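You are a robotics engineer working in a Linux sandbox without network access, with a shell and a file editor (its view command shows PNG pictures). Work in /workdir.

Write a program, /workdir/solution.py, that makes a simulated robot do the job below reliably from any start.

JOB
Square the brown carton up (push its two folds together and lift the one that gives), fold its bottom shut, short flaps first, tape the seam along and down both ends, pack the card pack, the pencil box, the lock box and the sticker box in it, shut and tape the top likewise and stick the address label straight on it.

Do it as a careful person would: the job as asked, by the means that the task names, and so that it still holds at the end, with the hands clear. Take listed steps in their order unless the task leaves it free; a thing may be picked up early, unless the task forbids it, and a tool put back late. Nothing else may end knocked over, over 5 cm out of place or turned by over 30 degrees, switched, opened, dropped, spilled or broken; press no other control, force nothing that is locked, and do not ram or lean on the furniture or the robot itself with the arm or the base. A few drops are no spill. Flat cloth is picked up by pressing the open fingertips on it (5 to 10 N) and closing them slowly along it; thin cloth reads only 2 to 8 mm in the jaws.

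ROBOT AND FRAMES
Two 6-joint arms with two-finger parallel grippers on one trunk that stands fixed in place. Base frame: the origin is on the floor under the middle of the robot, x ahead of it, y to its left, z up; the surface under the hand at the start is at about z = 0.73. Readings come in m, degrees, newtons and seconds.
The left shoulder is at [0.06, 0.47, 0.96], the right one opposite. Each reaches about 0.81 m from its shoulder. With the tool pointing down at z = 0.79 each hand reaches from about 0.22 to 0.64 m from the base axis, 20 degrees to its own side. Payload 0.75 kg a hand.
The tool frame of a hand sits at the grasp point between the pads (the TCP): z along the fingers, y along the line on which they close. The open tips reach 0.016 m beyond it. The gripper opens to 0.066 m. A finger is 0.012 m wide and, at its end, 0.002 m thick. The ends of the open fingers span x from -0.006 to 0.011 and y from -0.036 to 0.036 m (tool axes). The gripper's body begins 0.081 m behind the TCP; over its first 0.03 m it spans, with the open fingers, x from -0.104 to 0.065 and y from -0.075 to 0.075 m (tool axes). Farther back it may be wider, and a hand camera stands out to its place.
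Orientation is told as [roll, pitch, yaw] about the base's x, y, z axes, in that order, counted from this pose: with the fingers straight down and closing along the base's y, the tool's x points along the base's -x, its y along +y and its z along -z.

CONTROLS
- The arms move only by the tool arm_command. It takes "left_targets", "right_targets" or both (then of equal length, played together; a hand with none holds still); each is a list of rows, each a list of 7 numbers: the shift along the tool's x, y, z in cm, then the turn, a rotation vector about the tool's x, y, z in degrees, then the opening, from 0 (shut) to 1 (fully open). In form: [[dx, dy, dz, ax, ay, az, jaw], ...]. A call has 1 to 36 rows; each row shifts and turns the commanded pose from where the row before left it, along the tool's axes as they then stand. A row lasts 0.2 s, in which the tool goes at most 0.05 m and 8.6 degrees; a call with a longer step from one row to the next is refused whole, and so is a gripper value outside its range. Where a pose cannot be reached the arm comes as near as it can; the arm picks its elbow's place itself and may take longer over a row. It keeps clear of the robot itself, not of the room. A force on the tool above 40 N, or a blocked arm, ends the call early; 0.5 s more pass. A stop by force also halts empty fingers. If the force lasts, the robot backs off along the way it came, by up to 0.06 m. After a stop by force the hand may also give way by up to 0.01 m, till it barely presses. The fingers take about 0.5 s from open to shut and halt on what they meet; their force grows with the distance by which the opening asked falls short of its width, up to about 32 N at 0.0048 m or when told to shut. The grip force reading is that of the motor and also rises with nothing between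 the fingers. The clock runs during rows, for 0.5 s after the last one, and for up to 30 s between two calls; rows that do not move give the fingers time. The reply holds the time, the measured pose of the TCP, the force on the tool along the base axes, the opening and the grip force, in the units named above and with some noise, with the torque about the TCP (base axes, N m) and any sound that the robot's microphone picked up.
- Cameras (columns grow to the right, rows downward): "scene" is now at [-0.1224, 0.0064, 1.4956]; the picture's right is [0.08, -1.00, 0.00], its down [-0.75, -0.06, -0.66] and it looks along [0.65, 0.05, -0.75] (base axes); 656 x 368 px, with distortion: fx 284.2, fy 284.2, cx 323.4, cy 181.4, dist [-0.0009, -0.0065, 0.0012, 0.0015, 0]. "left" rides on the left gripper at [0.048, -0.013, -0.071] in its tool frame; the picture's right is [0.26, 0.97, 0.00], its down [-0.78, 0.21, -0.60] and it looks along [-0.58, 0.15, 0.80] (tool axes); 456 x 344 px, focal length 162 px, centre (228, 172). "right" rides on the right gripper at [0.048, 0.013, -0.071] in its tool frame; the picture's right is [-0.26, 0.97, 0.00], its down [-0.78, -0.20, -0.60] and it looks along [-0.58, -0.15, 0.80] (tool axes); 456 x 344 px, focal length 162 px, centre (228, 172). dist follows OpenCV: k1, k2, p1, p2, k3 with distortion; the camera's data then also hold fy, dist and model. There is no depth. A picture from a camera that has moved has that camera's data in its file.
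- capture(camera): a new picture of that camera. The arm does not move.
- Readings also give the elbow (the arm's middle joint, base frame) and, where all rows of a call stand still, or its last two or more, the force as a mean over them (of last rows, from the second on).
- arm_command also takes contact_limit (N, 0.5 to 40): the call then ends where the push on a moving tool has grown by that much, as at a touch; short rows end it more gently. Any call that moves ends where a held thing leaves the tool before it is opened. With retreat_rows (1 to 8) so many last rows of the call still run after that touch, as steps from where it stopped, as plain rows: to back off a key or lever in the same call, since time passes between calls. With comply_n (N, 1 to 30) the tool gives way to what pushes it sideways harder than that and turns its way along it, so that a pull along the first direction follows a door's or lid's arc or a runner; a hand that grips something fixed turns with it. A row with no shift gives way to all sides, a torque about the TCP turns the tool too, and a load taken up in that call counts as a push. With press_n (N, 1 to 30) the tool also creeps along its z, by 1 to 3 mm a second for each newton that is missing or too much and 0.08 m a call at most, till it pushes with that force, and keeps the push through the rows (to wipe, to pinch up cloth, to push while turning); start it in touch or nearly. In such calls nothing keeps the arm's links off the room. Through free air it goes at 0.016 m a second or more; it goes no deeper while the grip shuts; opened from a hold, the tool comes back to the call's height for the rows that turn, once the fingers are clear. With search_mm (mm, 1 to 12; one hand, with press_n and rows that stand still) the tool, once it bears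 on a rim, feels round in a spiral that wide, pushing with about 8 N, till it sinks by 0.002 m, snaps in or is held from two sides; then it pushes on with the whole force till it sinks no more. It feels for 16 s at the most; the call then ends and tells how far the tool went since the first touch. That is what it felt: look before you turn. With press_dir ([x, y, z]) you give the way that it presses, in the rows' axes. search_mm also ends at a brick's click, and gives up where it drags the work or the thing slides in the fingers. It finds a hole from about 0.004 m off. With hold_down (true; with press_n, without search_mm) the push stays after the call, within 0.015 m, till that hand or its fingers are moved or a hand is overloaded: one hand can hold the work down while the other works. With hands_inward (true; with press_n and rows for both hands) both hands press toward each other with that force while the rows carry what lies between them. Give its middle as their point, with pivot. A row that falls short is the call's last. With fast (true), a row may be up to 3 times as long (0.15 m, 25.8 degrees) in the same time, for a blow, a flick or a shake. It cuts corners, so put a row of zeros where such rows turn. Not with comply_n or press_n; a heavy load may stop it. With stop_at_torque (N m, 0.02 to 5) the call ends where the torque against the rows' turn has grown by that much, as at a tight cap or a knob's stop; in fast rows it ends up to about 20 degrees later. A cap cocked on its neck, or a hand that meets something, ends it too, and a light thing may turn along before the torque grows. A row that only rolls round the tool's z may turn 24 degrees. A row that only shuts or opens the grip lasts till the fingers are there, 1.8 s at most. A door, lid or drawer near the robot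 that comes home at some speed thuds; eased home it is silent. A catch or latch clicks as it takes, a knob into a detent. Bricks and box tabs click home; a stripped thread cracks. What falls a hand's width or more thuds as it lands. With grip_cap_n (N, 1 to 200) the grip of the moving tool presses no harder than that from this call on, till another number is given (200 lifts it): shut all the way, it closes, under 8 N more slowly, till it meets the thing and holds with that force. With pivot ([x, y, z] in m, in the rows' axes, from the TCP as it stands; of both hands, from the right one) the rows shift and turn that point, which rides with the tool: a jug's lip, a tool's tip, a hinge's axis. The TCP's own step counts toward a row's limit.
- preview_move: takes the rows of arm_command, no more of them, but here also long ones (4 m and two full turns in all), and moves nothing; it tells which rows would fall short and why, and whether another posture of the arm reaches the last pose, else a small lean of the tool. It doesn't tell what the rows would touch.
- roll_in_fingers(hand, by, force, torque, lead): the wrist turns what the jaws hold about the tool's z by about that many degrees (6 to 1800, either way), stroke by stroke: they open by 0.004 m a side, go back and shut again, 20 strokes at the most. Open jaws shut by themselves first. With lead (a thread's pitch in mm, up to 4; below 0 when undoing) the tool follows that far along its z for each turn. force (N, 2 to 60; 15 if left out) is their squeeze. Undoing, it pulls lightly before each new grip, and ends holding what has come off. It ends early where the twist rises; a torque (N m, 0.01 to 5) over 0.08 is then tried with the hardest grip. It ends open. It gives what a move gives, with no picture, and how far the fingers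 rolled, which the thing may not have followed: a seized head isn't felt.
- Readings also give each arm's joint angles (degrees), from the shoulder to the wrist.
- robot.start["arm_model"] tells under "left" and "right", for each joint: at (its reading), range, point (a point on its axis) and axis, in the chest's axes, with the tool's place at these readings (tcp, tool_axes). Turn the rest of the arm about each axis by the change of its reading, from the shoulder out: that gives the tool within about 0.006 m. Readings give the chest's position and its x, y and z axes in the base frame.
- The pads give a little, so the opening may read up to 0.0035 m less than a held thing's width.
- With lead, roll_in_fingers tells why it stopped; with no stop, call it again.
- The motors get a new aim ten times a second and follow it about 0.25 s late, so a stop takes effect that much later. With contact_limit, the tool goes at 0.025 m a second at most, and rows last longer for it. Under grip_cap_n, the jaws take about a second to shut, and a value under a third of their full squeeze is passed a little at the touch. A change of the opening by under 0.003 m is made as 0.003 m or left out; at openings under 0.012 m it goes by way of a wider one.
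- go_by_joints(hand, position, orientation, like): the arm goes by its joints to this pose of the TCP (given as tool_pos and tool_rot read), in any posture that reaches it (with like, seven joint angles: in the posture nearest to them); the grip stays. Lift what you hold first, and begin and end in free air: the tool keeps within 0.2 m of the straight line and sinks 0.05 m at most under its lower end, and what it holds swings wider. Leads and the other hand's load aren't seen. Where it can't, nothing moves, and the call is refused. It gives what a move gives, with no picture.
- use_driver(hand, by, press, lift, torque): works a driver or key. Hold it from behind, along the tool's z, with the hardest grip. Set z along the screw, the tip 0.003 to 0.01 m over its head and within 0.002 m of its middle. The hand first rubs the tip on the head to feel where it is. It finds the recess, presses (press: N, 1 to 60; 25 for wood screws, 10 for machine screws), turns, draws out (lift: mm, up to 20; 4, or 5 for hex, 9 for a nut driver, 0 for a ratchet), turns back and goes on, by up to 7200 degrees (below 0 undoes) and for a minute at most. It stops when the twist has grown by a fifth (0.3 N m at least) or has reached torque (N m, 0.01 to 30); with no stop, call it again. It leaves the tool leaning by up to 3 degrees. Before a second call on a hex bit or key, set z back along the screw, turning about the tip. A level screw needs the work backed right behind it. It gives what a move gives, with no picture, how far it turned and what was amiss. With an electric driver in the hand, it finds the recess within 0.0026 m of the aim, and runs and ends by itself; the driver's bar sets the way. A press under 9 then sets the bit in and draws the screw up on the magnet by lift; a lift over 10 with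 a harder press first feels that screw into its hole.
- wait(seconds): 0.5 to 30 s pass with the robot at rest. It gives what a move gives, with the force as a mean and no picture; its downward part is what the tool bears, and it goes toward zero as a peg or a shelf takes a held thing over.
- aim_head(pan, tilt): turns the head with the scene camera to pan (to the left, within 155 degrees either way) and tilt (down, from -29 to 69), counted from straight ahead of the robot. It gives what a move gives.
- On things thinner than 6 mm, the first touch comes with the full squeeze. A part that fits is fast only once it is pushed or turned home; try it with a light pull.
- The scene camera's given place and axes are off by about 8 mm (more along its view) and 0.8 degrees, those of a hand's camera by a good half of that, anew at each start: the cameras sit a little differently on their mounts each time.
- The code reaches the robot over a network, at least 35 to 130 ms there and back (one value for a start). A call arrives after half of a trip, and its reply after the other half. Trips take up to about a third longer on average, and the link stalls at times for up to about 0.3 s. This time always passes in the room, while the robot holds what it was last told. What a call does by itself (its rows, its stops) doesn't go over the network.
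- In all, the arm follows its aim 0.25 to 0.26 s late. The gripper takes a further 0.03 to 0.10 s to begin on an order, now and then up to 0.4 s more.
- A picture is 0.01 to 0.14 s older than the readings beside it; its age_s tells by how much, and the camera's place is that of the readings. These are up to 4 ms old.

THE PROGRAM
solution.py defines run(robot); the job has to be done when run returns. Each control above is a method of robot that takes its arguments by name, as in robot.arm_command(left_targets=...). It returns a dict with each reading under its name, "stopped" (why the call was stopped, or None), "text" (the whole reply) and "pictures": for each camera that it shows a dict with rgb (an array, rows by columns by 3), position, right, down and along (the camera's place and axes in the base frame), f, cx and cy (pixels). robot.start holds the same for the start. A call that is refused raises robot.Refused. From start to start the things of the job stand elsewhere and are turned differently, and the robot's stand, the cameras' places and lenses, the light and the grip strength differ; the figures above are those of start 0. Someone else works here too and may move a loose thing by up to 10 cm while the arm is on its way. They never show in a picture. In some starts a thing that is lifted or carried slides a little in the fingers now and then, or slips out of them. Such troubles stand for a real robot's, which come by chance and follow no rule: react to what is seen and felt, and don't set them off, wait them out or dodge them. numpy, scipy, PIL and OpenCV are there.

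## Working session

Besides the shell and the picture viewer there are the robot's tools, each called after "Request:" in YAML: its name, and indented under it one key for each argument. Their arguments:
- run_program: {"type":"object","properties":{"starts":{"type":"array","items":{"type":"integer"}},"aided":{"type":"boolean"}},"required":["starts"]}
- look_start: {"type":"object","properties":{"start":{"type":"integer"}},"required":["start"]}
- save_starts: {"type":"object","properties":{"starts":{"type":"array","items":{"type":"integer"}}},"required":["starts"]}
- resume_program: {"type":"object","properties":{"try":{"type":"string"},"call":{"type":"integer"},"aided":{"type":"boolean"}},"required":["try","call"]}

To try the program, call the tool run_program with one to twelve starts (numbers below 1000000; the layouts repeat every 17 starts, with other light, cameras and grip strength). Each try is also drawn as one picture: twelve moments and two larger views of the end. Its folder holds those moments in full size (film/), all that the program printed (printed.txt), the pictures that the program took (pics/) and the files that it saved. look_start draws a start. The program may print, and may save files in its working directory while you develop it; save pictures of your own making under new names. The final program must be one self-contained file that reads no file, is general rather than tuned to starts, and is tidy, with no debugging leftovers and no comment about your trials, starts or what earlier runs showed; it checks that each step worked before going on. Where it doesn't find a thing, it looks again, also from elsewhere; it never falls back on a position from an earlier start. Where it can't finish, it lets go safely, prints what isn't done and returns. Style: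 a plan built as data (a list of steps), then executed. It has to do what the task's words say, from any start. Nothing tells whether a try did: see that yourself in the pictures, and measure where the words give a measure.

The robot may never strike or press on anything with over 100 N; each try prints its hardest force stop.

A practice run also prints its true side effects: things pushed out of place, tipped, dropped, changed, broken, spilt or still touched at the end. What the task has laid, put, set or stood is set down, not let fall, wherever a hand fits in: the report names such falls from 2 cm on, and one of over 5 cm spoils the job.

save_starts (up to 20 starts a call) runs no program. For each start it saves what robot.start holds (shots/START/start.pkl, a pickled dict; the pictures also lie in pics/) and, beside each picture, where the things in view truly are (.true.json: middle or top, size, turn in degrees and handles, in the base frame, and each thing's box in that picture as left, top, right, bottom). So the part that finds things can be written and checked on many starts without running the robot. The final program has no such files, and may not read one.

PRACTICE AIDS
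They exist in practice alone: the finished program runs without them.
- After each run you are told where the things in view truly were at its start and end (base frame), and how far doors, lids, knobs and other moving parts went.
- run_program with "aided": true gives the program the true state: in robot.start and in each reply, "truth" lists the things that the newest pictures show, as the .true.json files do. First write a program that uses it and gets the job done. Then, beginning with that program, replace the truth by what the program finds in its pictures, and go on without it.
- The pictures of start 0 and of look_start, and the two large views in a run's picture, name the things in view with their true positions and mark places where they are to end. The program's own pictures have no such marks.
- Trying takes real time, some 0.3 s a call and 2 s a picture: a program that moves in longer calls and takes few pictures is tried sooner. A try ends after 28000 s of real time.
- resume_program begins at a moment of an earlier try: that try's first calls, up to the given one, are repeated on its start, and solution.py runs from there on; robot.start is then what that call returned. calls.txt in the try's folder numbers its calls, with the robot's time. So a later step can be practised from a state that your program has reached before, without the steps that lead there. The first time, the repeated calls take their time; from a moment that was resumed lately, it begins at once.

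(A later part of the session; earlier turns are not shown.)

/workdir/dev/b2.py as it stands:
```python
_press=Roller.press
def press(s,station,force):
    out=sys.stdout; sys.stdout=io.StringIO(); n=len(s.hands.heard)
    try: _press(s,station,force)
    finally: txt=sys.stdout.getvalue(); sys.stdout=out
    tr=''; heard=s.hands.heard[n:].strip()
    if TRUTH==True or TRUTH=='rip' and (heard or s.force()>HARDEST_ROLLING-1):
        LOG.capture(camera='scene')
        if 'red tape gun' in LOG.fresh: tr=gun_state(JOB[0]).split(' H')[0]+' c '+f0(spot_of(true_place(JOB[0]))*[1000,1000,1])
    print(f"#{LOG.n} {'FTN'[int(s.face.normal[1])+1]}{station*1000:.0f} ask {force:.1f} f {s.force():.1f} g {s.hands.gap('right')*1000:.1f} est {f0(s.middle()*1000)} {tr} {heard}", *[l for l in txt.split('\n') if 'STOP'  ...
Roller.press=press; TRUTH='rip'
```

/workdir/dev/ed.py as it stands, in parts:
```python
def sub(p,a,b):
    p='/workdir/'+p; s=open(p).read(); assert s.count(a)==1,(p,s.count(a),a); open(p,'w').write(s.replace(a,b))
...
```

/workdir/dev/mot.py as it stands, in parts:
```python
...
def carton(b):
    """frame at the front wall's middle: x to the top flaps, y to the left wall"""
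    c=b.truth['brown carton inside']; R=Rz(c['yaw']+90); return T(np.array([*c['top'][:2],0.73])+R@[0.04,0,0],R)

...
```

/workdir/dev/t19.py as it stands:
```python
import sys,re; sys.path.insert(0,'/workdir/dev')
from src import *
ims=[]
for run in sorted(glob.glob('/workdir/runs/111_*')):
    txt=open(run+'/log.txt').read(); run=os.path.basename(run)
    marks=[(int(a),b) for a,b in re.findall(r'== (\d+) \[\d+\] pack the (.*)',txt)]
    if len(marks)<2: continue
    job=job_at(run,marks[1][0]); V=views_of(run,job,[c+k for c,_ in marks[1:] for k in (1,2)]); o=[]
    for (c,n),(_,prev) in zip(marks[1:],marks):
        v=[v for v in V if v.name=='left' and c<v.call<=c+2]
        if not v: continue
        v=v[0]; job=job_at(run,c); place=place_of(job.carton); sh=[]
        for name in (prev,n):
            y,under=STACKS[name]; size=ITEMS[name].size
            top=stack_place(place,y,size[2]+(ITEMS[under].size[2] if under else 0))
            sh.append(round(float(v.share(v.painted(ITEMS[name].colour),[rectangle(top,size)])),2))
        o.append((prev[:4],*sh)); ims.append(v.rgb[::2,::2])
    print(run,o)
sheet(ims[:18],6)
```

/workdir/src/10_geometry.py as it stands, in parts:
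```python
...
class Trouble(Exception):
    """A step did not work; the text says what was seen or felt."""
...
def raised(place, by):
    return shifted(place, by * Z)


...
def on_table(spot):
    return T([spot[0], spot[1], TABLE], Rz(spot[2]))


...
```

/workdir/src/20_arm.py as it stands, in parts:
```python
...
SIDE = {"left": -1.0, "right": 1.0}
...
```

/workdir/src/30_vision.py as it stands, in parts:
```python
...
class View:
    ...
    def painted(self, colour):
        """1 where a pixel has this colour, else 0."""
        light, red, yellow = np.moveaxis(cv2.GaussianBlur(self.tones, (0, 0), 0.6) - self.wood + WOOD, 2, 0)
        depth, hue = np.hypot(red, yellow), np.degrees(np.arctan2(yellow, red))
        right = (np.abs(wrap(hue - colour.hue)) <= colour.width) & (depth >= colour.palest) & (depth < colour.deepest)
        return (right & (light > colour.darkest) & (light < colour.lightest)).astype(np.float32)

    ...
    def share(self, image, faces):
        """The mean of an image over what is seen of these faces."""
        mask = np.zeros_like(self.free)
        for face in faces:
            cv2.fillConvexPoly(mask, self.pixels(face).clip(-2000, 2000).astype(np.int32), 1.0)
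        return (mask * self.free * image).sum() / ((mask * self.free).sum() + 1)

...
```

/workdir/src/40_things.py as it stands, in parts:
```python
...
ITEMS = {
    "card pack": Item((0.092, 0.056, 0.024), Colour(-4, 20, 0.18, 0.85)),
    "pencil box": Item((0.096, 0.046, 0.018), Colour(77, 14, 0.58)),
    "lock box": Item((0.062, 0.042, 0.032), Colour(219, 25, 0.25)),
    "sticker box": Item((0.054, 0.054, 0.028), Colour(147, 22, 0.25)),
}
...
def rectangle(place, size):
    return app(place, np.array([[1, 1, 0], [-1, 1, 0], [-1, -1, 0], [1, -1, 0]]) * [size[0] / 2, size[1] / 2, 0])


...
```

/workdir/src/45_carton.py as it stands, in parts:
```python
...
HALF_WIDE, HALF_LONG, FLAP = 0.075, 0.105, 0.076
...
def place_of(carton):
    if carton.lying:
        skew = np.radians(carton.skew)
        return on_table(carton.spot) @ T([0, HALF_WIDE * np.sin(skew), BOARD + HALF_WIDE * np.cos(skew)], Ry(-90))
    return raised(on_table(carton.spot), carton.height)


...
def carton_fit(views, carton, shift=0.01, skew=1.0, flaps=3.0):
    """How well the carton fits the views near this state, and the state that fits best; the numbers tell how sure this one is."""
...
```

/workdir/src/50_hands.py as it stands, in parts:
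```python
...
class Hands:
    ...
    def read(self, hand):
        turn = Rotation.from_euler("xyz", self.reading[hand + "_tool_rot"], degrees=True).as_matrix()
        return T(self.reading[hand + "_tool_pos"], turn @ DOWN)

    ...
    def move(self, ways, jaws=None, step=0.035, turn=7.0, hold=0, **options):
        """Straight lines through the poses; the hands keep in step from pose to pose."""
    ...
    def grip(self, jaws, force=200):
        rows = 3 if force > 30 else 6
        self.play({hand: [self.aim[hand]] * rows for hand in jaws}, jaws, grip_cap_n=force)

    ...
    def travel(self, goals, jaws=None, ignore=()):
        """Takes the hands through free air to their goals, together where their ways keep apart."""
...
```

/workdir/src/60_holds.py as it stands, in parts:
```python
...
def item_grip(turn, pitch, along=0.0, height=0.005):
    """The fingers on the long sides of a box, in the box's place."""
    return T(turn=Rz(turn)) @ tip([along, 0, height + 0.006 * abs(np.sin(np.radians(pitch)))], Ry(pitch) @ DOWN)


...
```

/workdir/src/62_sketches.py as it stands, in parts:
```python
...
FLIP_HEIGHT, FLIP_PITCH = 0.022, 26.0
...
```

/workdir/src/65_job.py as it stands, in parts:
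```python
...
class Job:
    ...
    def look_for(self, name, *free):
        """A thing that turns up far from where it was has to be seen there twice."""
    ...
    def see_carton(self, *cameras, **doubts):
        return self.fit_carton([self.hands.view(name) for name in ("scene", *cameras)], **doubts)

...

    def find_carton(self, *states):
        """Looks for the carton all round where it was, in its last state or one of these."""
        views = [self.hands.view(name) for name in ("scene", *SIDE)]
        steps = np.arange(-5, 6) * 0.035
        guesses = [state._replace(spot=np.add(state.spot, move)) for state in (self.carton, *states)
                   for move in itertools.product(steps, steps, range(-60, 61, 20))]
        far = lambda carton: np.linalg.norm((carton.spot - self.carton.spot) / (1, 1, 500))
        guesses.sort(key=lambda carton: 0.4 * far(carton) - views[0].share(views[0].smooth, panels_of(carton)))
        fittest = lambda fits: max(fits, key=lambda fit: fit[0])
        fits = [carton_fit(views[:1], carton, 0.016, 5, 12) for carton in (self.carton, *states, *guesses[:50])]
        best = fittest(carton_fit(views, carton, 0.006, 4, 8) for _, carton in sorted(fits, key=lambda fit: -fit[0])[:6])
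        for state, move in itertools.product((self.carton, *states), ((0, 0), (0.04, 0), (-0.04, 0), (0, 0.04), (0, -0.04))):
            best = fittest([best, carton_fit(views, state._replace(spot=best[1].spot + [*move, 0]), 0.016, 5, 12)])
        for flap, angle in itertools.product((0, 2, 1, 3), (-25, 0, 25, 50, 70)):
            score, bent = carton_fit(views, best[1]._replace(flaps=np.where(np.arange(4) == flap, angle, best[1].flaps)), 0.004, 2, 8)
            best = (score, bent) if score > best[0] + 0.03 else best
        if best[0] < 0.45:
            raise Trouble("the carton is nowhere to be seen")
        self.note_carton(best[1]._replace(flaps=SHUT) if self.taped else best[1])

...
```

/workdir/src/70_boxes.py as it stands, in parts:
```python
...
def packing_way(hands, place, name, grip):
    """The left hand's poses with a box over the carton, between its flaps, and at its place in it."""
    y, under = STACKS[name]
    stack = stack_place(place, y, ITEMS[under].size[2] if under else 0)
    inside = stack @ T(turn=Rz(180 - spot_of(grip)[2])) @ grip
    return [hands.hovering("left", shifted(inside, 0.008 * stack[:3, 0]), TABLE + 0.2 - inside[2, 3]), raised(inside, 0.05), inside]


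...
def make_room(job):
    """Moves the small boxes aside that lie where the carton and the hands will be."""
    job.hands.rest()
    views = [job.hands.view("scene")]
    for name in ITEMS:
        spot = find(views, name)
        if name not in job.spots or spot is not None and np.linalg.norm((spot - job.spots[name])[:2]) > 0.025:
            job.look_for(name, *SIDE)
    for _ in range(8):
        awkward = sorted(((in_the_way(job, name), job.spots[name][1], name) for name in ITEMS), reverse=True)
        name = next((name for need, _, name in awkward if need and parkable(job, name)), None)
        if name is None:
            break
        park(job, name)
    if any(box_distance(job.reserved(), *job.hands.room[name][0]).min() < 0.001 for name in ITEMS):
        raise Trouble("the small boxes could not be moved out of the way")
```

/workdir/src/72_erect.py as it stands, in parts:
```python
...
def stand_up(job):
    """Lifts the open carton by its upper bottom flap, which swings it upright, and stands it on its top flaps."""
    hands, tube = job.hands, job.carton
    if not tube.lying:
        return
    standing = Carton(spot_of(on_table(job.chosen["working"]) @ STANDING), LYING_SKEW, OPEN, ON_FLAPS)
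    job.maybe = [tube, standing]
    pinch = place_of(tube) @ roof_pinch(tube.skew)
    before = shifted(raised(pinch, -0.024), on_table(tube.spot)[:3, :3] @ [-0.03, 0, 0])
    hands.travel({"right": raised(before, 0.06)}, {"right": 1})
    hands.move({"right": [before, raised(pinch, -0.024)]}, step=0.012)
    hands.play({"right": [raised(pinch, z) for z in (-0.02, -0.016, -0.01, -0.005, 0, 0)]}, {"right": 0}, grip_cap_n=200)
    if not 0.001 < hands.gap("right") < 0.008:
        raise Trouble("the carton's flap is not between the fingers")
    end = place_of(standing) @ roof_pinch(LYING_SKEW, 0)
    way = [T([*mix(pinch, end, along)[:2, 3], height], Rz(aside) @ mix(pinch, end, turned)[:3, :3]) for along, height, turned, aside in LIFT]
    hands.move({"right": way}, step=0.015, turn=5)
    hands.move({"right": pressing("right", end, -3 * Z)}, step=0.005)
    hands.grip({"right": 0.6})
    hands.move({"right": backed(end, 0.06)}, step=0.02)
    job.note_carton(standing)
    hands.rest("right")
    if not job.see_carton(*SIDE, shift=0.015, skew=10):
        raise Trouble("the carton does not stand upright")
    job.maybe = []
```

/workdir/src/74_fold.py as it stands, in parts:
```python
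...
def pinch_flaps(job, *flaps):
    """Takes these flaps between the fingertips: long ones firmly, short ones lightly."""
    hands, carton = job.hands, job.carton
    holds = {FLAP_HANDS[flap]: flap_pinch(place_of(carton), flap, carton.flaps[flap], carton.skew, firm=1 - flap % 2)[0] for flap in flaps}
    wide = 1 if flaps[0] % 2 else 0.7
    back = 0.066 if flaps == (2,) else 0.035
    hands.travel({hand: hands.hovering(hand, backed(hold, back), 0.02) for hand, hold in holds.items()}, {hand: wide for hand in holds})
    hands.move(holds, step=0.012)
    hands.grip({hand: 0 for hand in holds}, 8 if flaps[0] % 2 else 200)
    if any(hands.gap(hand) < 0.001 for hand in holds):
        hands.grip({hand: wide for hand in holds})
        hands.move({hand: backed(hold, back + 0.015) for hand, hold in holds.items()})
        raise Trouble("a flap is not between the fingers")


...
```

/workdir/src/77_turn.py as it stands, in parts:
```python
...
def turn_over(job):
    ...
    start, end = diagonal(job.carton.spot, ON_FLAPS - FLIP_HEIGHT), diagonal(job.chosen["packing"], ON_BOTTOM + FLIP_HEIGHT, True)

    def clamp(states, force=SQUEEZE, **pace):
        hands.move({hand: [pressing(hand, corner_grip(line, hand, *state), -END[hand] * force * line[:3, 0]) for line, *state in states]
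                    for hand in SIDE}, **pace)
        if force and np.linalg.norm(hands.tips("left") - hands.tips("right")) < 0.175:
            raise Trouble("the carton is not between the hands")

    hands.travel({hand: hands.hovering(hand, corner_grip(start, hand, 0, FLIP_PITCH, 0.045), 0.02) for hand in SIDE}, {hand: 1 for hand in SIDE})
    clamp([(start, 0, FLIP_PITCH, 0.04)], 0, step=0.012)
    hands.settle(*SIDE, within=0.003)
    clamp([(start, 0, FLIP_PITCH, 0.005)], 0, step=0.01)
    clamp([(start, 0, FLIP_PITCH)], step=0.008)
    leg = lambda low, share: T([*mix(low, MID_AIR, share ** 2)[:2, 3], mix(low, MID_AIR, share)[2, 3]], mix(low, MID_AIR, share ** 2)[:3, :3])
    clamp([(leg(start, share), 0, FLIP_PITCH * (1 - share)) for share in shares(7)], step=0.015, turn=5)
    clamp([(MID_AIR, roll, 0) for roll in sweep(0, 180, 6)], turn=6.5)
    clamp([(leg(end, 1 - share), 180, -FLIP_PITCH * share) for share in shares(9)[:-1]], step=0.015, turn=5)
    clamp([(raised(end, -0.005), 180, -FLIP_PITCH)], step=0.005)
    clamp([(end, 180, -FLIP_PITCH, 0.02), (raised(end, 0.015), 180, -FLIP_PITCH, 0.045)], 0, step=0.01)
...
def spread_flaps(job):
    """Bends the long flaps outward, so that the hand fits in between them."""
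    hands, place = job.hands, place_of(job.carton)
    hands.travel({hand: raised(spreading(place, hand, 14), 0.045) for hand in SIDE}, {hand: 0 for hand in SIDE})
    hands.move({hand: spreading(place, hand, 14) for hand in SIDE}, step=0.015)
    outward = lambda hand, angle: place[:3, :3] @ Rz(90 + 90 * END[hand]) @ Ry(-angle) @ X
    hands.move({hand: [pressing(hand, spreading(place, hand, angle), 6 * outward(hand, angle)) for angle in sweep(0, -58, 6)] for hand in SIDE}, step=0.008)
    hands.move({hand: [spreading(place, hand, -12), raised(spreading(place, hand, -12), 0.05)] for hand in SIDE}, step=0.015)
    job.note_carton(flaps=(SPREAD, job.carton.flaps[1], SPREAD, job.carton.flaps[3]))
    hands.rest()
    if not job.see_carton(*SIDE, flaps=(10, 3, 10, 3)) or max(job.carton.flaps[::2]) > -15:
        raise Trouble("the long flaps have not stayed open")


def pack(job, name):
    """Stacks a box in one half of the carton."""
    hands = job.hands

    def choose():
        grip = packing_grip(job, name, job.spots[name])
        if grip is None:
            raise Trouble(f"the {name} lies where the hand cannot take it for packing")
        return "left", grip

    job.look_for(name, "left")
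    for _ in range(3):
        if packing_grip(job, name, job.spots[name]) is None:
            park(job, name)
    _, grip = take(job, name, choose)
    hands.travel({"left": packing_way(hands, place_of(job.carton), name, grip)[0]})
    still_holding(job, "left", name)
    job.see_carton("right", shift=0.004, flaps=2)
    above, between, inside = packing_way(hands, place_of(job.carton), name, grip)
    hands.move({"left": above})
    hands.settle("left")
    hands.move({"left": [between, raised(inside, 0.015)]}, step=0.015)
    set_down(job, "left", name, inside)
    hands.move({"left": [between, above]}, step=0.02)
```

View /workdir/v/a.png

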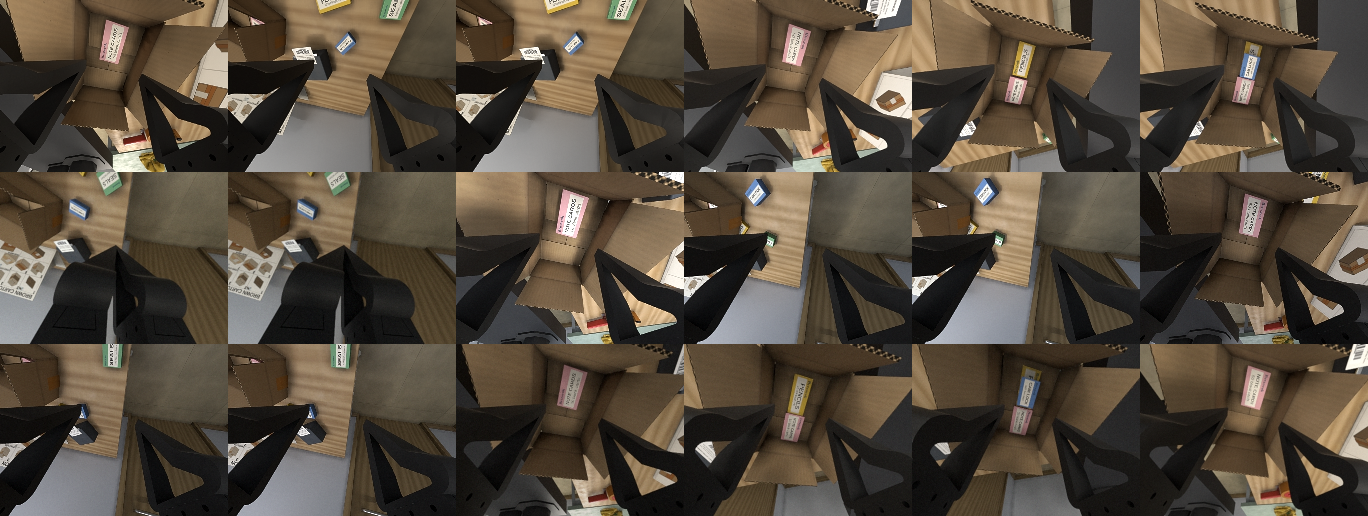

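```bash
cd /workdir; python3 - <<'EOF'
exec(open('/workdir/dev/ed.py').read())
sub('src/65_job.py','''    def find_carton(self, *states):''','''    def confirm_carton(self):
        """For the moment before a touch: the carton may have been moved while the hands were on their way."""
        score = carton_fit([self.hands.view("scene")], self.carton, 0.004, 2, 4)[0]
        print("   confirm", round(score, 2))
        if score < 0.2:
            raise Trouble("the carton is not where it was")

    def find_carton(self, *states):''')
sub('src/72_erect.py','''    hands.travel({"right": raised(before, 0.06)}, {"right": 1})
''','''    hands.travel({"right": raised(before, 0.06)}, {"right": 1})
    job.confirm_carton()
''')
sub('src/74_fold.py','''    hands.move(holds, step=0.012)
    hands.grip({hand: 0 for hand in holds}, 8''','''    if len(flaps) == 2:
        job.confirm_carton()
    hands.move(holds, step=0.012)
    hands.grip({hand: 0 for hand in holds}, 8''')
sub('src/77_turn.py','''{hand: 1 for hand in SIDE})
    clamp([(start, 0, FLIP_PITCH, 0.04)]''','''{hand: 1 for hand in SIDE})
    job.confirm_carton()
    clamp([(start, 0, FLIP_PITCH, 0.04)]''')
sub('src/77_turn.py','''{hand: 0 for hand in SIDE})
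    hands.move({hand: spreading''','''{hand: 0 for hand in SIDE})
    job.confirm_carton()
    hands.move({hand: spreading''')
sub('src/77_turn.py','''def pack(job, name):''','''def in_carton(job, name):
    """Whether the left hand's camera, from over the carton, sees a box's colour in it."""
    view = job.hands.view("left")
    inside = rectangle(raised(on_table(job.carton.spot), 0.04), (2 * HALF_WIDE, 2 * HALF_LONG))
    print("   inside", round(view.share(view.painted(ITEMS[name].colour), [inside]), 3))
    return view.share(view.painted(ITEMS[name].colour), [inside]) > 0.012


def pack(job, name):''')
sub('src/77_turn.py','''    job.look_for(name, "left")
    for _ in range(3):''','''    if name not in job.spots:
        hands.travel({"left": packing_way(hands, place_of(job.carton), name, item_grip(0, 6, 0))[0]}, {"left": 1})
        if in_carton(job, name):
            return
    job.look_for(name, "left")
    for _ in range(3):''')
sub('src/77_turn.py','''    job.see_carton("right", shift=0.004, flaps=2)
''','''    if not job.see_carton("right", shift=0.004, flaps=2):
        job.find_carton()
''')
sub('src/77_turn.py','''    hands.move({"left": [between, above]}, step=0.02)
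''','''    hands.move({"left": [between, above]}, step=0.02)
    if not in_carton(job, name):
        raise Trouble(f"the {name} is not to be seen in the carton")
''')
sub('dev/t19.py','for name in (prev,n):','for name in ITEMS:')
sub('dev/t19.py','[rectangle(top,size)])),2)','[rectangle(raised(on_table(job.carton.spot), 0.04), (2 * HALF_WIDE, 2 * HALF_LONG))])),3)')
EOF
python3 dev/t19.py; ./go.sh "$(cat dev/b2.py)
TRUTH=False"; python3 -c "import solution"
```

```text
111_start34 [('card', 0.112, 0.0, 0.0, 0.0), ('penc', 0.027, 0.0, 0.0, 0.0), ('penc', 0.027, 0.0, 0.0, 0.0)]
111_start36 [('card', 0.11, 0.0, 0.0, 0.0), ('penc', 0.076, 0.075, 0.0, 0.0), ('lock', 0.073, 0.024, 0.045, 0.0)]
111_start37 [('card', 0.0, 0.0, 0.0, 0.0), ('card', 0.0, 0.0, 0.0, 0.0)]
111_start39 [('card', 0.126, 0.0, 0.0, 0.0), ('penc', 0.001, 0.0, 0.0, 0.0), ('penc', 0.001, 0.0, 0.0, 0.0)]
111_start40 [('card', 0.113, 0.0, 0.0, 0.0), ('penc', 0.017, 0.0, 0.0, 0.0), ('penc', 0.018, 0.0, 0.0, 0.0)]
111_start41 [('card', 0.116, 0.0, 0.0, 0.0), ('penc', 0.066, 0.077, 0.0, 0.0), ('lock', 0.067, 0.019, 0.051, 0.0)]
111_start42 [('card', 0.113, 0.0, 0.0, 0.0), ('penc', 0.066, 0.077, 0.0, 0.0), ('lock', 0.068, 0.018, 0.05, 0.0)]
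111_start45 [('card', 0.109, 0.0, 0.0, 0.0), ('penc', 0.02, 0.0, 0.0, 0.0), ('penc', 0.055, 0.076, 0.0, 0.0), ('lock', 0.057, 0.018, 0.066, 0.0)]
111_start46 [('card', 0.113, 0.0, 0.0, 0.0), ('penc', 0.069, 0.081, 0.0, 0.0), ('lock', 0.062, 0.03, 0.05, 0.0)]
```

Request:
run_program:
  starts: [47,48,49,50,51,52,54,55,56,57,60,61]
  aided: true

```text
start 47: the program ran to its end; ended at 1038 s after 596 calls; force stops 0; side effects: none; picture: runs/115_start47/film.png
truly, at the start (base frame, m): brown carton middle [0.345, -0.176, 0.732], turned -77.0 degrees; card pack middle [0.321, 0.011, 0.742], turned -82.0 degrees; brown carton inside top [0.306, -0.185, 0.808], turned -77.0 degrees; pencil box middle [0.429, 0.049, 0.739], turned 82.0 degrees; lock box middle [0.369, 0.176, 0.746], turned -16.0 degrees; sticker box middle [0.507, 0.195, 0.744], turned -141.0 degrees; address label middle [0.527, 0.012, 0.806], turned -66.0 degrees; brown carton back top flap middle [0.46, -0.303, 0.741], turned to 0.0 degrees (shut 90.0, open 0.0); brown carton back wall middle [0.378, -0.322, 0.741], turned to 178.0 degrees (shut 90.0, open 0.0); brown carton front top flap middle [0.426, -0.157, 0.732], turned to 0.0 degrees (shut 90.0, open 0.0); brown carton back bottom flap middle [0.296, -0.341, 0.741], turned to 0.0 degrees (shut 90.0, open 0.0); brown carton left top flap middle [0.416, -0.129, 0.738], turned to 0.0 degrees (shut 90.0, open 0.0); brown carton left wall middle [0.338, -0.147, 0.738], turned to 2.0 degrees (shut 90.0, open 0.0); brown carton front bottom flap middle [0.263, -0.195, 0.732], turned to 0.0 degrees (shut 90.0, open 0.0); brown carton left bottom flap middle [0.26, -0.164, 0.738], turned to 0.0 degrees (shut 90.0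, open 0.0); label feeder middle [0.576, 0.034, 0.767], turned -66.0 degrees
truly, at the end (base frame, m): brown carton middle [0.397, -0.018, 0.777], turned -28.0 degrees; address label middle [0.381, -0.055, 0.825], turned -117.0 degrees; brown carton back top flap middle [0.349, -0.123, 0.823], turned to 90.3 degrees (shut 90.0, open 0.0); brown carton back wall middle [0.331, -0.157, 0.777], turned to 92.6 degrees (shut 90.0, open 0.0); brown carton right top flap middle [0.424, -0.121, 0.819], turned to 90.0 degrees (shut 90.0, open 0.0); brown carton right wall middle [0.459, -0.137, 0.777], turned to 87.4 degrees (shut 90.0, open 0.0); red tape gun middle [0.473, -0.567, 0.759], turned 24.0 degrees; brown carton front top flap middle [0.379, -0.052, 0.823], turned to 90.3 degrees (shut 90.0, open 0.0); brown carton left top flap middle [0.304, -0.054, 0.819], turned to 90.0 degrees (shut 90.0, open 0.0); brown carton left wall middle [0.269, -0.038, 0.777], turned to 87.4 degrees (shut 90.0, open 0.0)
truly, parts that move: brown carton back top flap turns from 90 (shut) to 0 (open) degrees: 0 at the start, -55.5 to 90.3 on the way, 90.3 at the end; brown carton back wall turns from 90 (shut) to 0 (open) degrees: 178 at the start, 45 to 178 on the way, 92.6 at the end; brown carton front top flap turns from 90 (shut) to 0 (open) degrees: 0 at the start, -62.2 to 90.3 on the way, 90.3 at the end; brown carton back bottom flap turns from 90 (shut) to 0 (open) degrees: 0 at the start, -12 to 90.3 on the way, 90 at the end; brown carton left top flap turns from 90 (shut) to 0 (open) degrees: 0 at the start, -3 to 106.5 on the way, 90 at the end; brown carton left wall turns from 90 (shut) to 0 (open) degrees: 2 at the start, 2 to 135 on the way, 87.4 at the end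; brown carton front bottom flap turns from 90 (shut) to 0 (open) degrees: 0 at the start, -12.4 to 90.3 on the way, 90 at the end; brown carton left bottom flap turns from 90 (shut) to 0 (open) degrees: 0 at the start, -1.4 to 106 on the way, 89.7 at the end

start 48: the program ran to its end; ended at 1046 s after 582 calls; force stops 0; side effects: none; picture: runs/115_start48/film.png
truly, at the start (base frame, m): brown carton middle [0.487, -0.075, 0.732], turned -90.0 degrees; card pack middle [0.382, 0.125, 0.742], turned -87.0 degrees; brown carton inside top [0.447, -0.075, 0.808], turned -90.0 degrees; pencil box middle [0.55, 0.074, 0.739], turned -6.0 degrees; lock box middle [0.482, 0.229, 0.746], turned 33.0 degrees; sticker box middle [0.477, 0.318, 0.744], turned -27.0 degrees; address label middle [0.63, 0.16, 0.806], turned -90.0 degrees; brown carton left bottom flap middle [0.407, -0.045, 0.738], turned to 0.0 degrees (shut 90.0, open 0.0); brown carton front bottom flap middle [0.403, -0.075, 0.732], turned to 0.0 degrees (shut 90.0, open 0.0); label feeder middle [0.683, 0.16, 0.767], turned -90.0 degrees; brown carton back bottom flap middle [0.403, -0.225, 0.741], turned to 0.0 degrees (shut 90.0, open 0.0); brown carton left wall middle [0.487, -0.045, 0.738], turned to 2.0 degrees (shut 90.0, open 0.0); brown carton back wall middle [0.487, -0.225, 0.741], turned to 178.0 degrees (shut 90.0, open 0.0); brown carton left top flap middle [0.567, -0.045, 0.738], turned to 0.0 degrees (shut 90.0, open 0.0); brown carton front top flap middle [0.571, -0.075, 0.732], turned to 0.0 degrees (shut 90.0, open 0.0); brown carton back top flap middle [0.571, -0.225, 0.741], turned to 0.0 degrees (shut 90.0, open 0.0)
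truly, at the end (base frame, m): brown carton middle [0.438, -0.029, 0.777], turned -39.0 degrees; address label middle [0.415, -0.068, 0.825], turned -132.0 degrees; brown carton back top flap middle [0.37, -0.123, 0.823], turned to 90.2 degrees (shut 90.0, open 0.0); brown carton back wall middle [0.346, -0.153, 0.777], turned to 92.6 degrees (shut 90.0, open 0.0); brown carton right top flap middle [0.445, -0.135, 0.819], turned to 90.0 degrees (shut 90.0, open 0.0); red tape gun middle [0.508, -0.474, 0.759], turned 12.0 degrees; brown carton right wall middle [0.475, -0.158, 0.777], turned to 87.4 degrees (shut 90.0, open 0.0); brown carton front top flap middle [0.414, -0.059, 0.823], turned to 90.3 degrees (shut 90.0, open 0.0); brown carton left top flap middle [0.34, -0.046, 0.819], turned to 90.0 degrees (shut 90.0, open 0.0); brown carton left wall middle [0.309, -0.024, 0.777], turned to 87.4 degrees (shut 90.0, open 0.0)
truly, parts that move: brown carton left bottom flap turns from 90 (shut) to 0 (open) degrees: 0 at the start, -2.6 to 111.9 on the way, 89.7 at the end; brown carton front bottom flap turns from 90 (shut) to 0 (open) degrees: 0 at the start, -11.7 to 90.3 on the way, 90 at the end; brown carton back bottom flap turns from 90 (shut) to 0 (open) degrees: 0 at the start, -11.8 to 90.3 on the way, 90 at the end; brown carton left wall turns from 90 (shut) to 0 (open) degrees: 2 at the start, 2 to 135 on the way, 87.4 at the end; brown carton back wall turns from 90 (shut) to 0 (open) degrees: 178 at the start, 45 to 178 on the way, 92.6 at the end; brown carton left top flap turns from 90 (shut) to 0 (open) degrees: 0 at the start, -2.1 to 111.7 on the way, 90 at the end; brown carton front top flap turns from 90 (shut) to 0 (open) degrees: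 0 at the start, -61.4 to 90.4 on the way, 90.3 at the end; brown carton back top flap turns from 90 (shut) to 0 (open) degrees: 0 at the start, -57.3 to 90.3 on the way, 90.2 at the end

start 49: the program ran to its end; ended at 906 s after 548 calls; force stops 0; side effects: none; picture: runs/115_start49/film.png
truly, at the start (base frame, m): card pack middle [0.281, -0.081, 0.742], turned -132.0 degrees; brown carton inside top [0.404, -0.254, 0.808], turned -99.0 degrees; pencil box middle [0.401, 0.05, 0.739], turned -128.0 degrees; lock box middle [0.466, -0.069, 0.746], turned -179.0 degrees; sticker box middle [0.407, 0.171, 0.744], turned 117.0 degrees; address label middle [0.53, 0.01, 0.806], turned -90.0 degrees; brown carton left bottom flap middle [0.369, -0.218, 0.738], turned to 0.0 degrees (shut 90.0, open 0.0); brown carton front bottom flap middle [0.36, -0.247, 0.732], turned to 0.0 degrees (shut 90.0, open 0.0); brown carton back bottom flap middle [0.336, -0.395, 0.741], turned to 0.0 degrees (shut 90.0, open 0.0); brown carton left wall middle [0.448, -0.23, 0.738], turned to 2.0 degrees (shut 90.0, open 0.0); brown carton back wall middle [0.419, -0.408, 0.741], turned to 178.0 degrees (shut 90.0, open 0.0); label feeder middle [0.583, 0.01, 0.767], turned -90.0 degrees; brown carton left top flap middle [0.526, -0.243, 0.738], turned to 0.0 degrees (shut 90.0, open 0.0); brown carton front top flap middle [0.525, -0.273, 0.732], turned to 0.0 degrees (shut 90.0, open 0.0); brown carton back top flap middle [0.501, -0.421, 0.741], turned to 0.0 degrees (shut 90.0, open 0.0); red tape gun middle [0.406, -0.626, 0.759], turned 10.0 degrees
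truly, at the end (base frame, m): brown carton middle [0.406, -0.041, 0.777], turned -35.0 degrees; address label middle [0.383, -0.078, 0.826], turned -126.0 degrees; brown carton back top flap middle [0.346, -0.14, 0.823], turned to 90.3 degrees (shut 90.0, open 0.0); brown carton right top flap middle [0.421, -0.147, 0.819], turned to 90.0 degrees (shut 90.0, open 0.0); brown carton back wall middle [0.324, -0.171, 0.777], turned to 92.6 degrees (shut 90.0, open 0.0); brown carton right wall middle [0.453, -0.167, 0.777], turned to 87.4 degrees (shut 90.0, open 0.0); brown carton front top flap middle [0.384, -0.073, 0.823], turned to 90.3 degrees (shut 90.0, open 0.0); brown carton left top flap middle [0.309, -0.066, 0.819], turned to 90.0 degrees (shut 90.0, open 0.0); red tape gun middle [0.408, -0.622, 0.759], turned 10.0 degrees; brown carton left wall middle [0.277, -0.046, 0.777], turned to 87.4 degrees (shut 90.0, open 0.0); carton leaflet middle [0.756, -0.34, 0.863], turned -90.0 degrees
truly, parts that move: brown carton left bottom flap turns from 90 (shut) to 0 (open) degrees: 0 at the start, -3.6 to 109 on the way, 89.7 at the end; brown carton front bottom flap turns from 90 (shut) to 0 (open) degrees: 0 at the start, -13.2 to 90.3 on the way, 90 at the end; brown carton back bottom flap turns from 90 (shut) to 0 (open) degrees: 0 at the start, -13.8 to 90.3 on the way, 90 at the end; brown carton left wall turns from 90 (shut) to 0 (open) degrees: 2 at the start, 2 to 135 on the way, 87.4 at the end; brown carton back wall turns from 90 (shut) to 0 (open) degrees: 178 at the start, 45 to 178 on the way, 92.6 at the end; brown carton left top flap turns from 90 (shut) to 0 (open) degrees: 0 at the start, -3 to 109.8 on the way, 90 at the end; brown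 carton front top flap turns from 90 (shut) to 0 (open) degrees: 0 at the start, -59.9 to 90.3 on the way, 90.3 at the end; brown carton back top flap turns from 90 (shut) to 0 (open) degrees: 0 at the start, -55.9 to 90.3 on the way, 90.3 at the end

start 50: the program ran to its end; ended at 846 s after 519 calls; force stops 0; side effects: none; picture: runs/115_start50/film.png
truly, at the start (base frame, m): card pack middle [0.267, 0.075, 0.742], turned -86.0 degrees; brown carton inside top [0.376, -0.096, 0.808], turned -102.0 degrees; pencil box middle [0.305, 0.257, 0.739], turned 88.0 degrees; lock box middle [0.425, 0.158, 0.746], turned 114.0 degrees; sticker box middle [0.503, 0.262, 0.744], turned -9.0 degrees; address label middle [0.546, 0.105, 0.806], turned -104.0 degrees; brown carton left wall middle [0.421, -0.075, 0.738], turned to 2.0 degrees (shut 90.0, open 0.0); brown carton back wall middle [0.385, -0.251, 0.741], turned to 178.0 degrees (shut 90.0, open 0.0); brown carton front bottom flap middle [0.333, -0.087, 0.732], turned to 0.0 degrees (shut 90.0, open 0.0); brown carton left bottom flap middle [0.342, -0.059, 0.738], turned to 0.0 degrees (shut 90.0, open 0.0); brown carton back bottom flap middle [0.303, -0.234, 0.741], turned to 0.0 degrees (shut 90.0, open 0.0); brown carton front top flap middle [0.497, -0.121, 0.732], turned to 0.0 degrees (shut 90.0, open 0.0); brown carton left top flap middle [0.499, -0.091, 0.738], turned to 0.0 degrees (shut 90.0, open 0.0); brown carton back top flap middle [0.467, -0.268, 0.741], turned to 0.0 degrees (shut 90.0, open 0.0); label feeder middle [0.598, 0.093, 0.767], turned -104.0 degrees; carton leaflet middle [0.764, -0.24, 0.863], turned -89.0 degrees
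truly, at the end (base frame, m): brown carton middle [0.406, -0.051, 0.777], turned -45.0 degrees; address label middle [0.374, -0.084, 0.825], turned -137.0 degrees; brown carton right top flap middle [0.402, -0.157, 0.819], turned to 90.0 degrees (shut 90.0, open 0.0); brown carton back top flap middle [0.329, -0.138, 0.823], turned to 90.3 degrees (shut 90.0, open 0.0); brown carton back wall middle [0.302, -0.165, 0.777], turned to 92.6 degrees (shut 90.0, open 0.0); brown carton right wall middle [0.43, -0.183, 0.777], turned to 87.4 degrees (shut 90.0, open 0.0); red tape gun middle [0.454, -0.528, 0.759], turned -11.0 degrees; brown carton front top flap middle [0.379, -0.078, 0.823], turned to 90.3 degrees (shut 90.0, open 0.0); brown carton left top flap middle [0.306, -0.058, 0.819], turned to 90.0 degrees (shut 90.0, open 0.0); brown carton left wall middle [0.278, -0.033, 0.777], turned to 87.4 degrees (shut 90.0, open 0.0); label feeder middle [0.598, 0.092, 0.767], turned -103.0 degrees
truly, parts that move: brown carton left wall turns from 90 (shut) to 0 (open) degrees: 2 at the start, 2 to 135 on the way, 87.4 at the end; brown carton back wall turns from 90 (shut) to 0 (open) degrees: 178 at the start, 45 to 178 on the way, 92.6 at the end; brown carton front bottom flap turns from 90 (shut) to 0 (open) degrees: 0 at the start, -12 to 90.3 on the way, 90 at the end; brown carton left bottom flap turns from 90 (shut) to 0 (open) degrees: 0 at the start, -2.4 to 109.9 on the way, 89.7 at the end; brown carton back bottom flap turns from 90 (shut) to 0 (open) degrees: 0 at the start, -9.9 to 90.3 on the way, 90 at the end; brown carton front top flap turns from 90 (shut) to 0 (open) degrees: 0 at the start, -62.7 to 90.3 on the way, 90.3 at the end; brown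 carton left top flap turns from 90 (shut) to 0 (open) degrees: 0 at the start, -2.7 to 107.8 on the way, 90 at the end; brown carton back top flap turns from 90 (shut) to 0 (open) degrees: 0 at the start, -56.8 to 90.3 on the way, 90.3 at the end

start 51: the program ran to its end; ended at 1024 s after 552 calls; force stops 4, the hardest at 48 N; side effects: none; picture: runs/115_start51/film.png
truly, at the start (base frame, m): card pack middle [0.397, 0.423, 0.742], turned -14.0 degrees; brown carton inside top [0.407, 0.0, 0.808], turned -134.0 degrees; pencil box middle [0.277, 0.277, 0.739], turned 106.0 degrees; lock box middle [0.389, 0.323, 0.746], turned -43.0 degrees; sticker box middle [0.323, 0.151, 0.744], turned -155.0 degrees; address label middle [0.429, 0.184, 0.806], turned -79.0 degrees; brown carton back wall middle [0.333, -0.135, 0.741], turned to 178.0 degrees (shut 90.0, open 0.0); brown carton back bottom flap middle [0.272, -0.078, 0.741], turned to 0.0 degrees (shut 90.0, open 0.0); brown carton front bottom flap middle [0.375, 0.031, 0.732], turned to 0.0 degrees (shut 90.0, open 0.0); brown carton back top flap middle [0.394, -0.193, 0.741], turned to 0.0 degrees (shut 90.0, open 0.0); brown carton left wall middle [0.457, -0.005, 0.738], turned to 2.0 degrees (shut 90.0, open 0.0); brown carton left bottom flap middle [0.399, 0.05, 0.738], turned to 0.0 degrees (shut 90.0, open 0.0); brown carton front top flap middle [0.497, -0.085, 0.732], turned to 0.0 degrees (shut 90.0, open 0.0); brown carton left top flap middle [0.515, -0.06, 0.738], turned to 0.0 degrees (shut 90.0, open 0.0); label feeder middle [0.481, 0.195, 0.767], turned -79.0 degrees; carton leaflet middle [0.728, -0.15, 0.863], turned -93.0 degrees
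truly, at the end (base frame, m): brown carton middle [0.398, -0.011, 0.777], turned -29.0 degrees; address label middle [0.379, -0.046, 0.825], turned -118.0 degrees; red tape gun middle [0.431, -0.47, 0.759], turned 6.0 degrees; brown carton back top flap middle [0.347, -0.115, 0.823], turned to 90.3 degrees (shut 90.0, open 0.0); brown carton back wall middle [0.328, -0.148, 0.777], turned to 92.6 degrees (shut 90.0, open 0.0); brown carton right top flap middle [0.422, -0.115, 0.819], turned to 90.0 degrees (shut 90.0, open 0.0); label feeder middle [0.481, 0.195, 0.767], turned -79.0 degrees; brown carton right wall middle [0.456, -0.132, 0.777], turned to 87.4 degrees (shut 90.0, open 0.0); brown carton front top flap middle [0.379, -0.044, 0.823], turned to 90.3 degrees (shut 90.0, open 0.0); brown carton left top flap middle [0.304, -0.045, 0.819], turned to 90.0 degrees (shut 90.0, open 0.0); brown carton left wall middle [0.27, -0.027, 0.777], turned to 87.4 degrees (shut 90.0, open 0.0)
truly, parts that move: brown carton back wall turns from 90 (shut) to 0 (open) degrees: 178 at the start, 45 to 178 on the way, 92.6 at the end; brown carton back bottom flap turns from 90 (shut) to 0 (open) degrees: 0 at the start, -12.1 to 90.3 on the way, 90 at the end; brown carton front bottom flap turns from 90 (shut) to 0 (open) degrees: 0 at the start, -12.2 to 90.3 on the way, 90 at the end; brown carton back top flap turns from 90 (shut) to 0 (open) degrees: 0 at the start, -57.6 to 90.3 on the way, 90.3 at the end; brown carton left wall turns from 90 (shut) to 0 (open) degrees: 2 at the start, 2 to 135 on the way, 87.4 at the end; brown carton left bottom flap turns from 90 (shut) to 0 (open) degrees: 0 at the start, -2.1 to 110.6 on the way, 89.7 at the end; brown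 carton front top flap turns from 90 (shut) to 0 (open) degrees: 0 at the start, -63.8 to 90.3 on the way, 90.3 at the end; brown carton left top flap turns from 90 (shut) to 0 (open) degrees: 0 at the start, -2.8 to 111.6 on the way, 90 at the end

start 52: the program ran to its end; ended at 534 s after 274 calls; force stops 0; side effects: none; picture: runs/115_start52/film.png
truly, at the start (base frame, m): brown carton middle [0.489, -0.182, 0.732], turned -76.0 degrees; card pack middle [0.416, 0.091, 0.742], turned 20.0 degrees; brown carton inside top [0.45, -0.191, 0.808], turned -76.0 degrees; pencil box middle [0.361, 0.19, 0.739], turned -179.0 degrees; lock box middle [0.307, 0.102, 0.746], turned -22.0 degrees; sticker box middle [0.537, 0.092, 0.744], turned 92.0 degrees; address label middle [0.607, 0.06, 0.806], turned -75.0 degrees; brown carton left bottom flap middle [0.404, -0.172, 0.738], turned to 0.0 degrees (shut 90.0, open 0.0); brown carton front bottom flap middle [0.407, -0.202, 0.732], turned to 0.0 degrees (shut 90.0, open 0.0); brown carton left wall middle [0.482, -0.153, 0.738], turned to 2.0 degrees (shut 90.0, open 0.0); brown carton back bottom flap middle [0.442, -0.348, 0.741], turned to 0.0 degrees (shut 90.0, open 0.0); brown carton left top flap middle [0.559, -0.134, 0.738], turned to 0.0 degrees (shut 90.0, open 0.0); label feeder middle [0.658, 0.073, 0.767], turned -75.0 degrees; brown carton front top flap middle [0.57, -0.163, 0.732], turned to 0.0 degrees (shut 90.0, open 0.0); brown carton back wall middle [0.524, -0.328, 0.741], turned to 178.0 degrees (shut 90.0, open 0.0)
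truly, at the end (base frame, m): brown carton middle [0.329, -0.168, 0.851], turned -29.0 degrees; card pack middle [0.513, 0.293, 0.742], turned 1.0 degrees; brown carton inside top [0.365, -0.101, 0.891], turned -29.0 degrees; pencil box middle [0.361, 0.19, 0.739], turned -179.0 degrees; lock box middle [0.39, 0.294, 0.746], turned 150.0 degrees; sticker box middle [0.618, 0.297, 0.744], turned 0.0 degrees; address label middle [0.607, 0.06, 0.806], turned -75.0 degrees; brown carton front bottom flap middle [0.343, -0.142, 0.921], turned to 51.7 degrees (shut 90.0, open 0.0); brown carton right bottom flap middle [0.429, -0.134, 0.894], turned to 88.8 degrees (shut 90.0, open 0.0); brown carton front top flap middle [0.329, -0.168, 0.768], turned to 1.4 degrees (shut 90.0, open 0.0); brown carton left bottom flap middle [0.307, -0.071, 0.894], turned to 88.7 degrees (shut 90.0, open 0.0); brown carton back bottom flap middle [0.393, -0.063, 0.92], turned to 53.0 degrees (shut 90.0, open 0.0); brown carton right top flap middle [0.461, -0.154, 0.772], turned to 0.8 degrees (shut 90.0, open 0.0); brown carton left wall middle [0.274, -0.051, 0.851], turned to 87.5 degrees (shut 90.0, open 0.0); brown carton back wall middle [0.408, -0.037, 0.851], turned to 92.5 degrees (shut 90.0, open 0.0); red tape gun middle [0.472, -0.613, 0.759], turned -8.0 degrees
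truly, parts that move: brown carton left bottom flap turns from 90 (shut) to 0 (open) degrees: 0 at the start, -3.1 to 107.7 on the way, 88.7 at the end; brown carton front bottom flap turns from 90 (shut) to 0 (open) degrees: 0 at the start, -12.4 to 90.3 on the way, 51.7 at the end; brown carton left wall turns from 90 (shut) to 0 (open) degrees: 2 at the start, 2 to 135 on the way, 87.5 at the end; brown carton back bottom flap turns from 90 (shut) to 0 (open) degrees: 0 at the start, -10.9 to 90.3 on the way, 53 at the end; brown carton left top flap turns from 90 (shut) to 0 (open) degrees: 0 at the start, -0.5 to 0.3 on the way, -0.5 at the end; brown carton front top flap turns from 90 (shut) to 0 (open) degrees: 0 at the start, 0 to 6.3 on the way, 1.4 at the end; brown carton back wall turns from 90 (shut) to 0 (open) degrees: 178 at the start, 45 to 178 on the way, 92.5 at the end; brown carton back top flap turns from 90 (shut) to 0 (open) degrees: 0 at the start, -0.6 to 2.2 on the way, 1.7 at the end

start 54: the program ran to its end; ended at 503 s after 253 calls; force stops 0; side effects: parcel gun is still touched; picture: runs/115_start54/film.png
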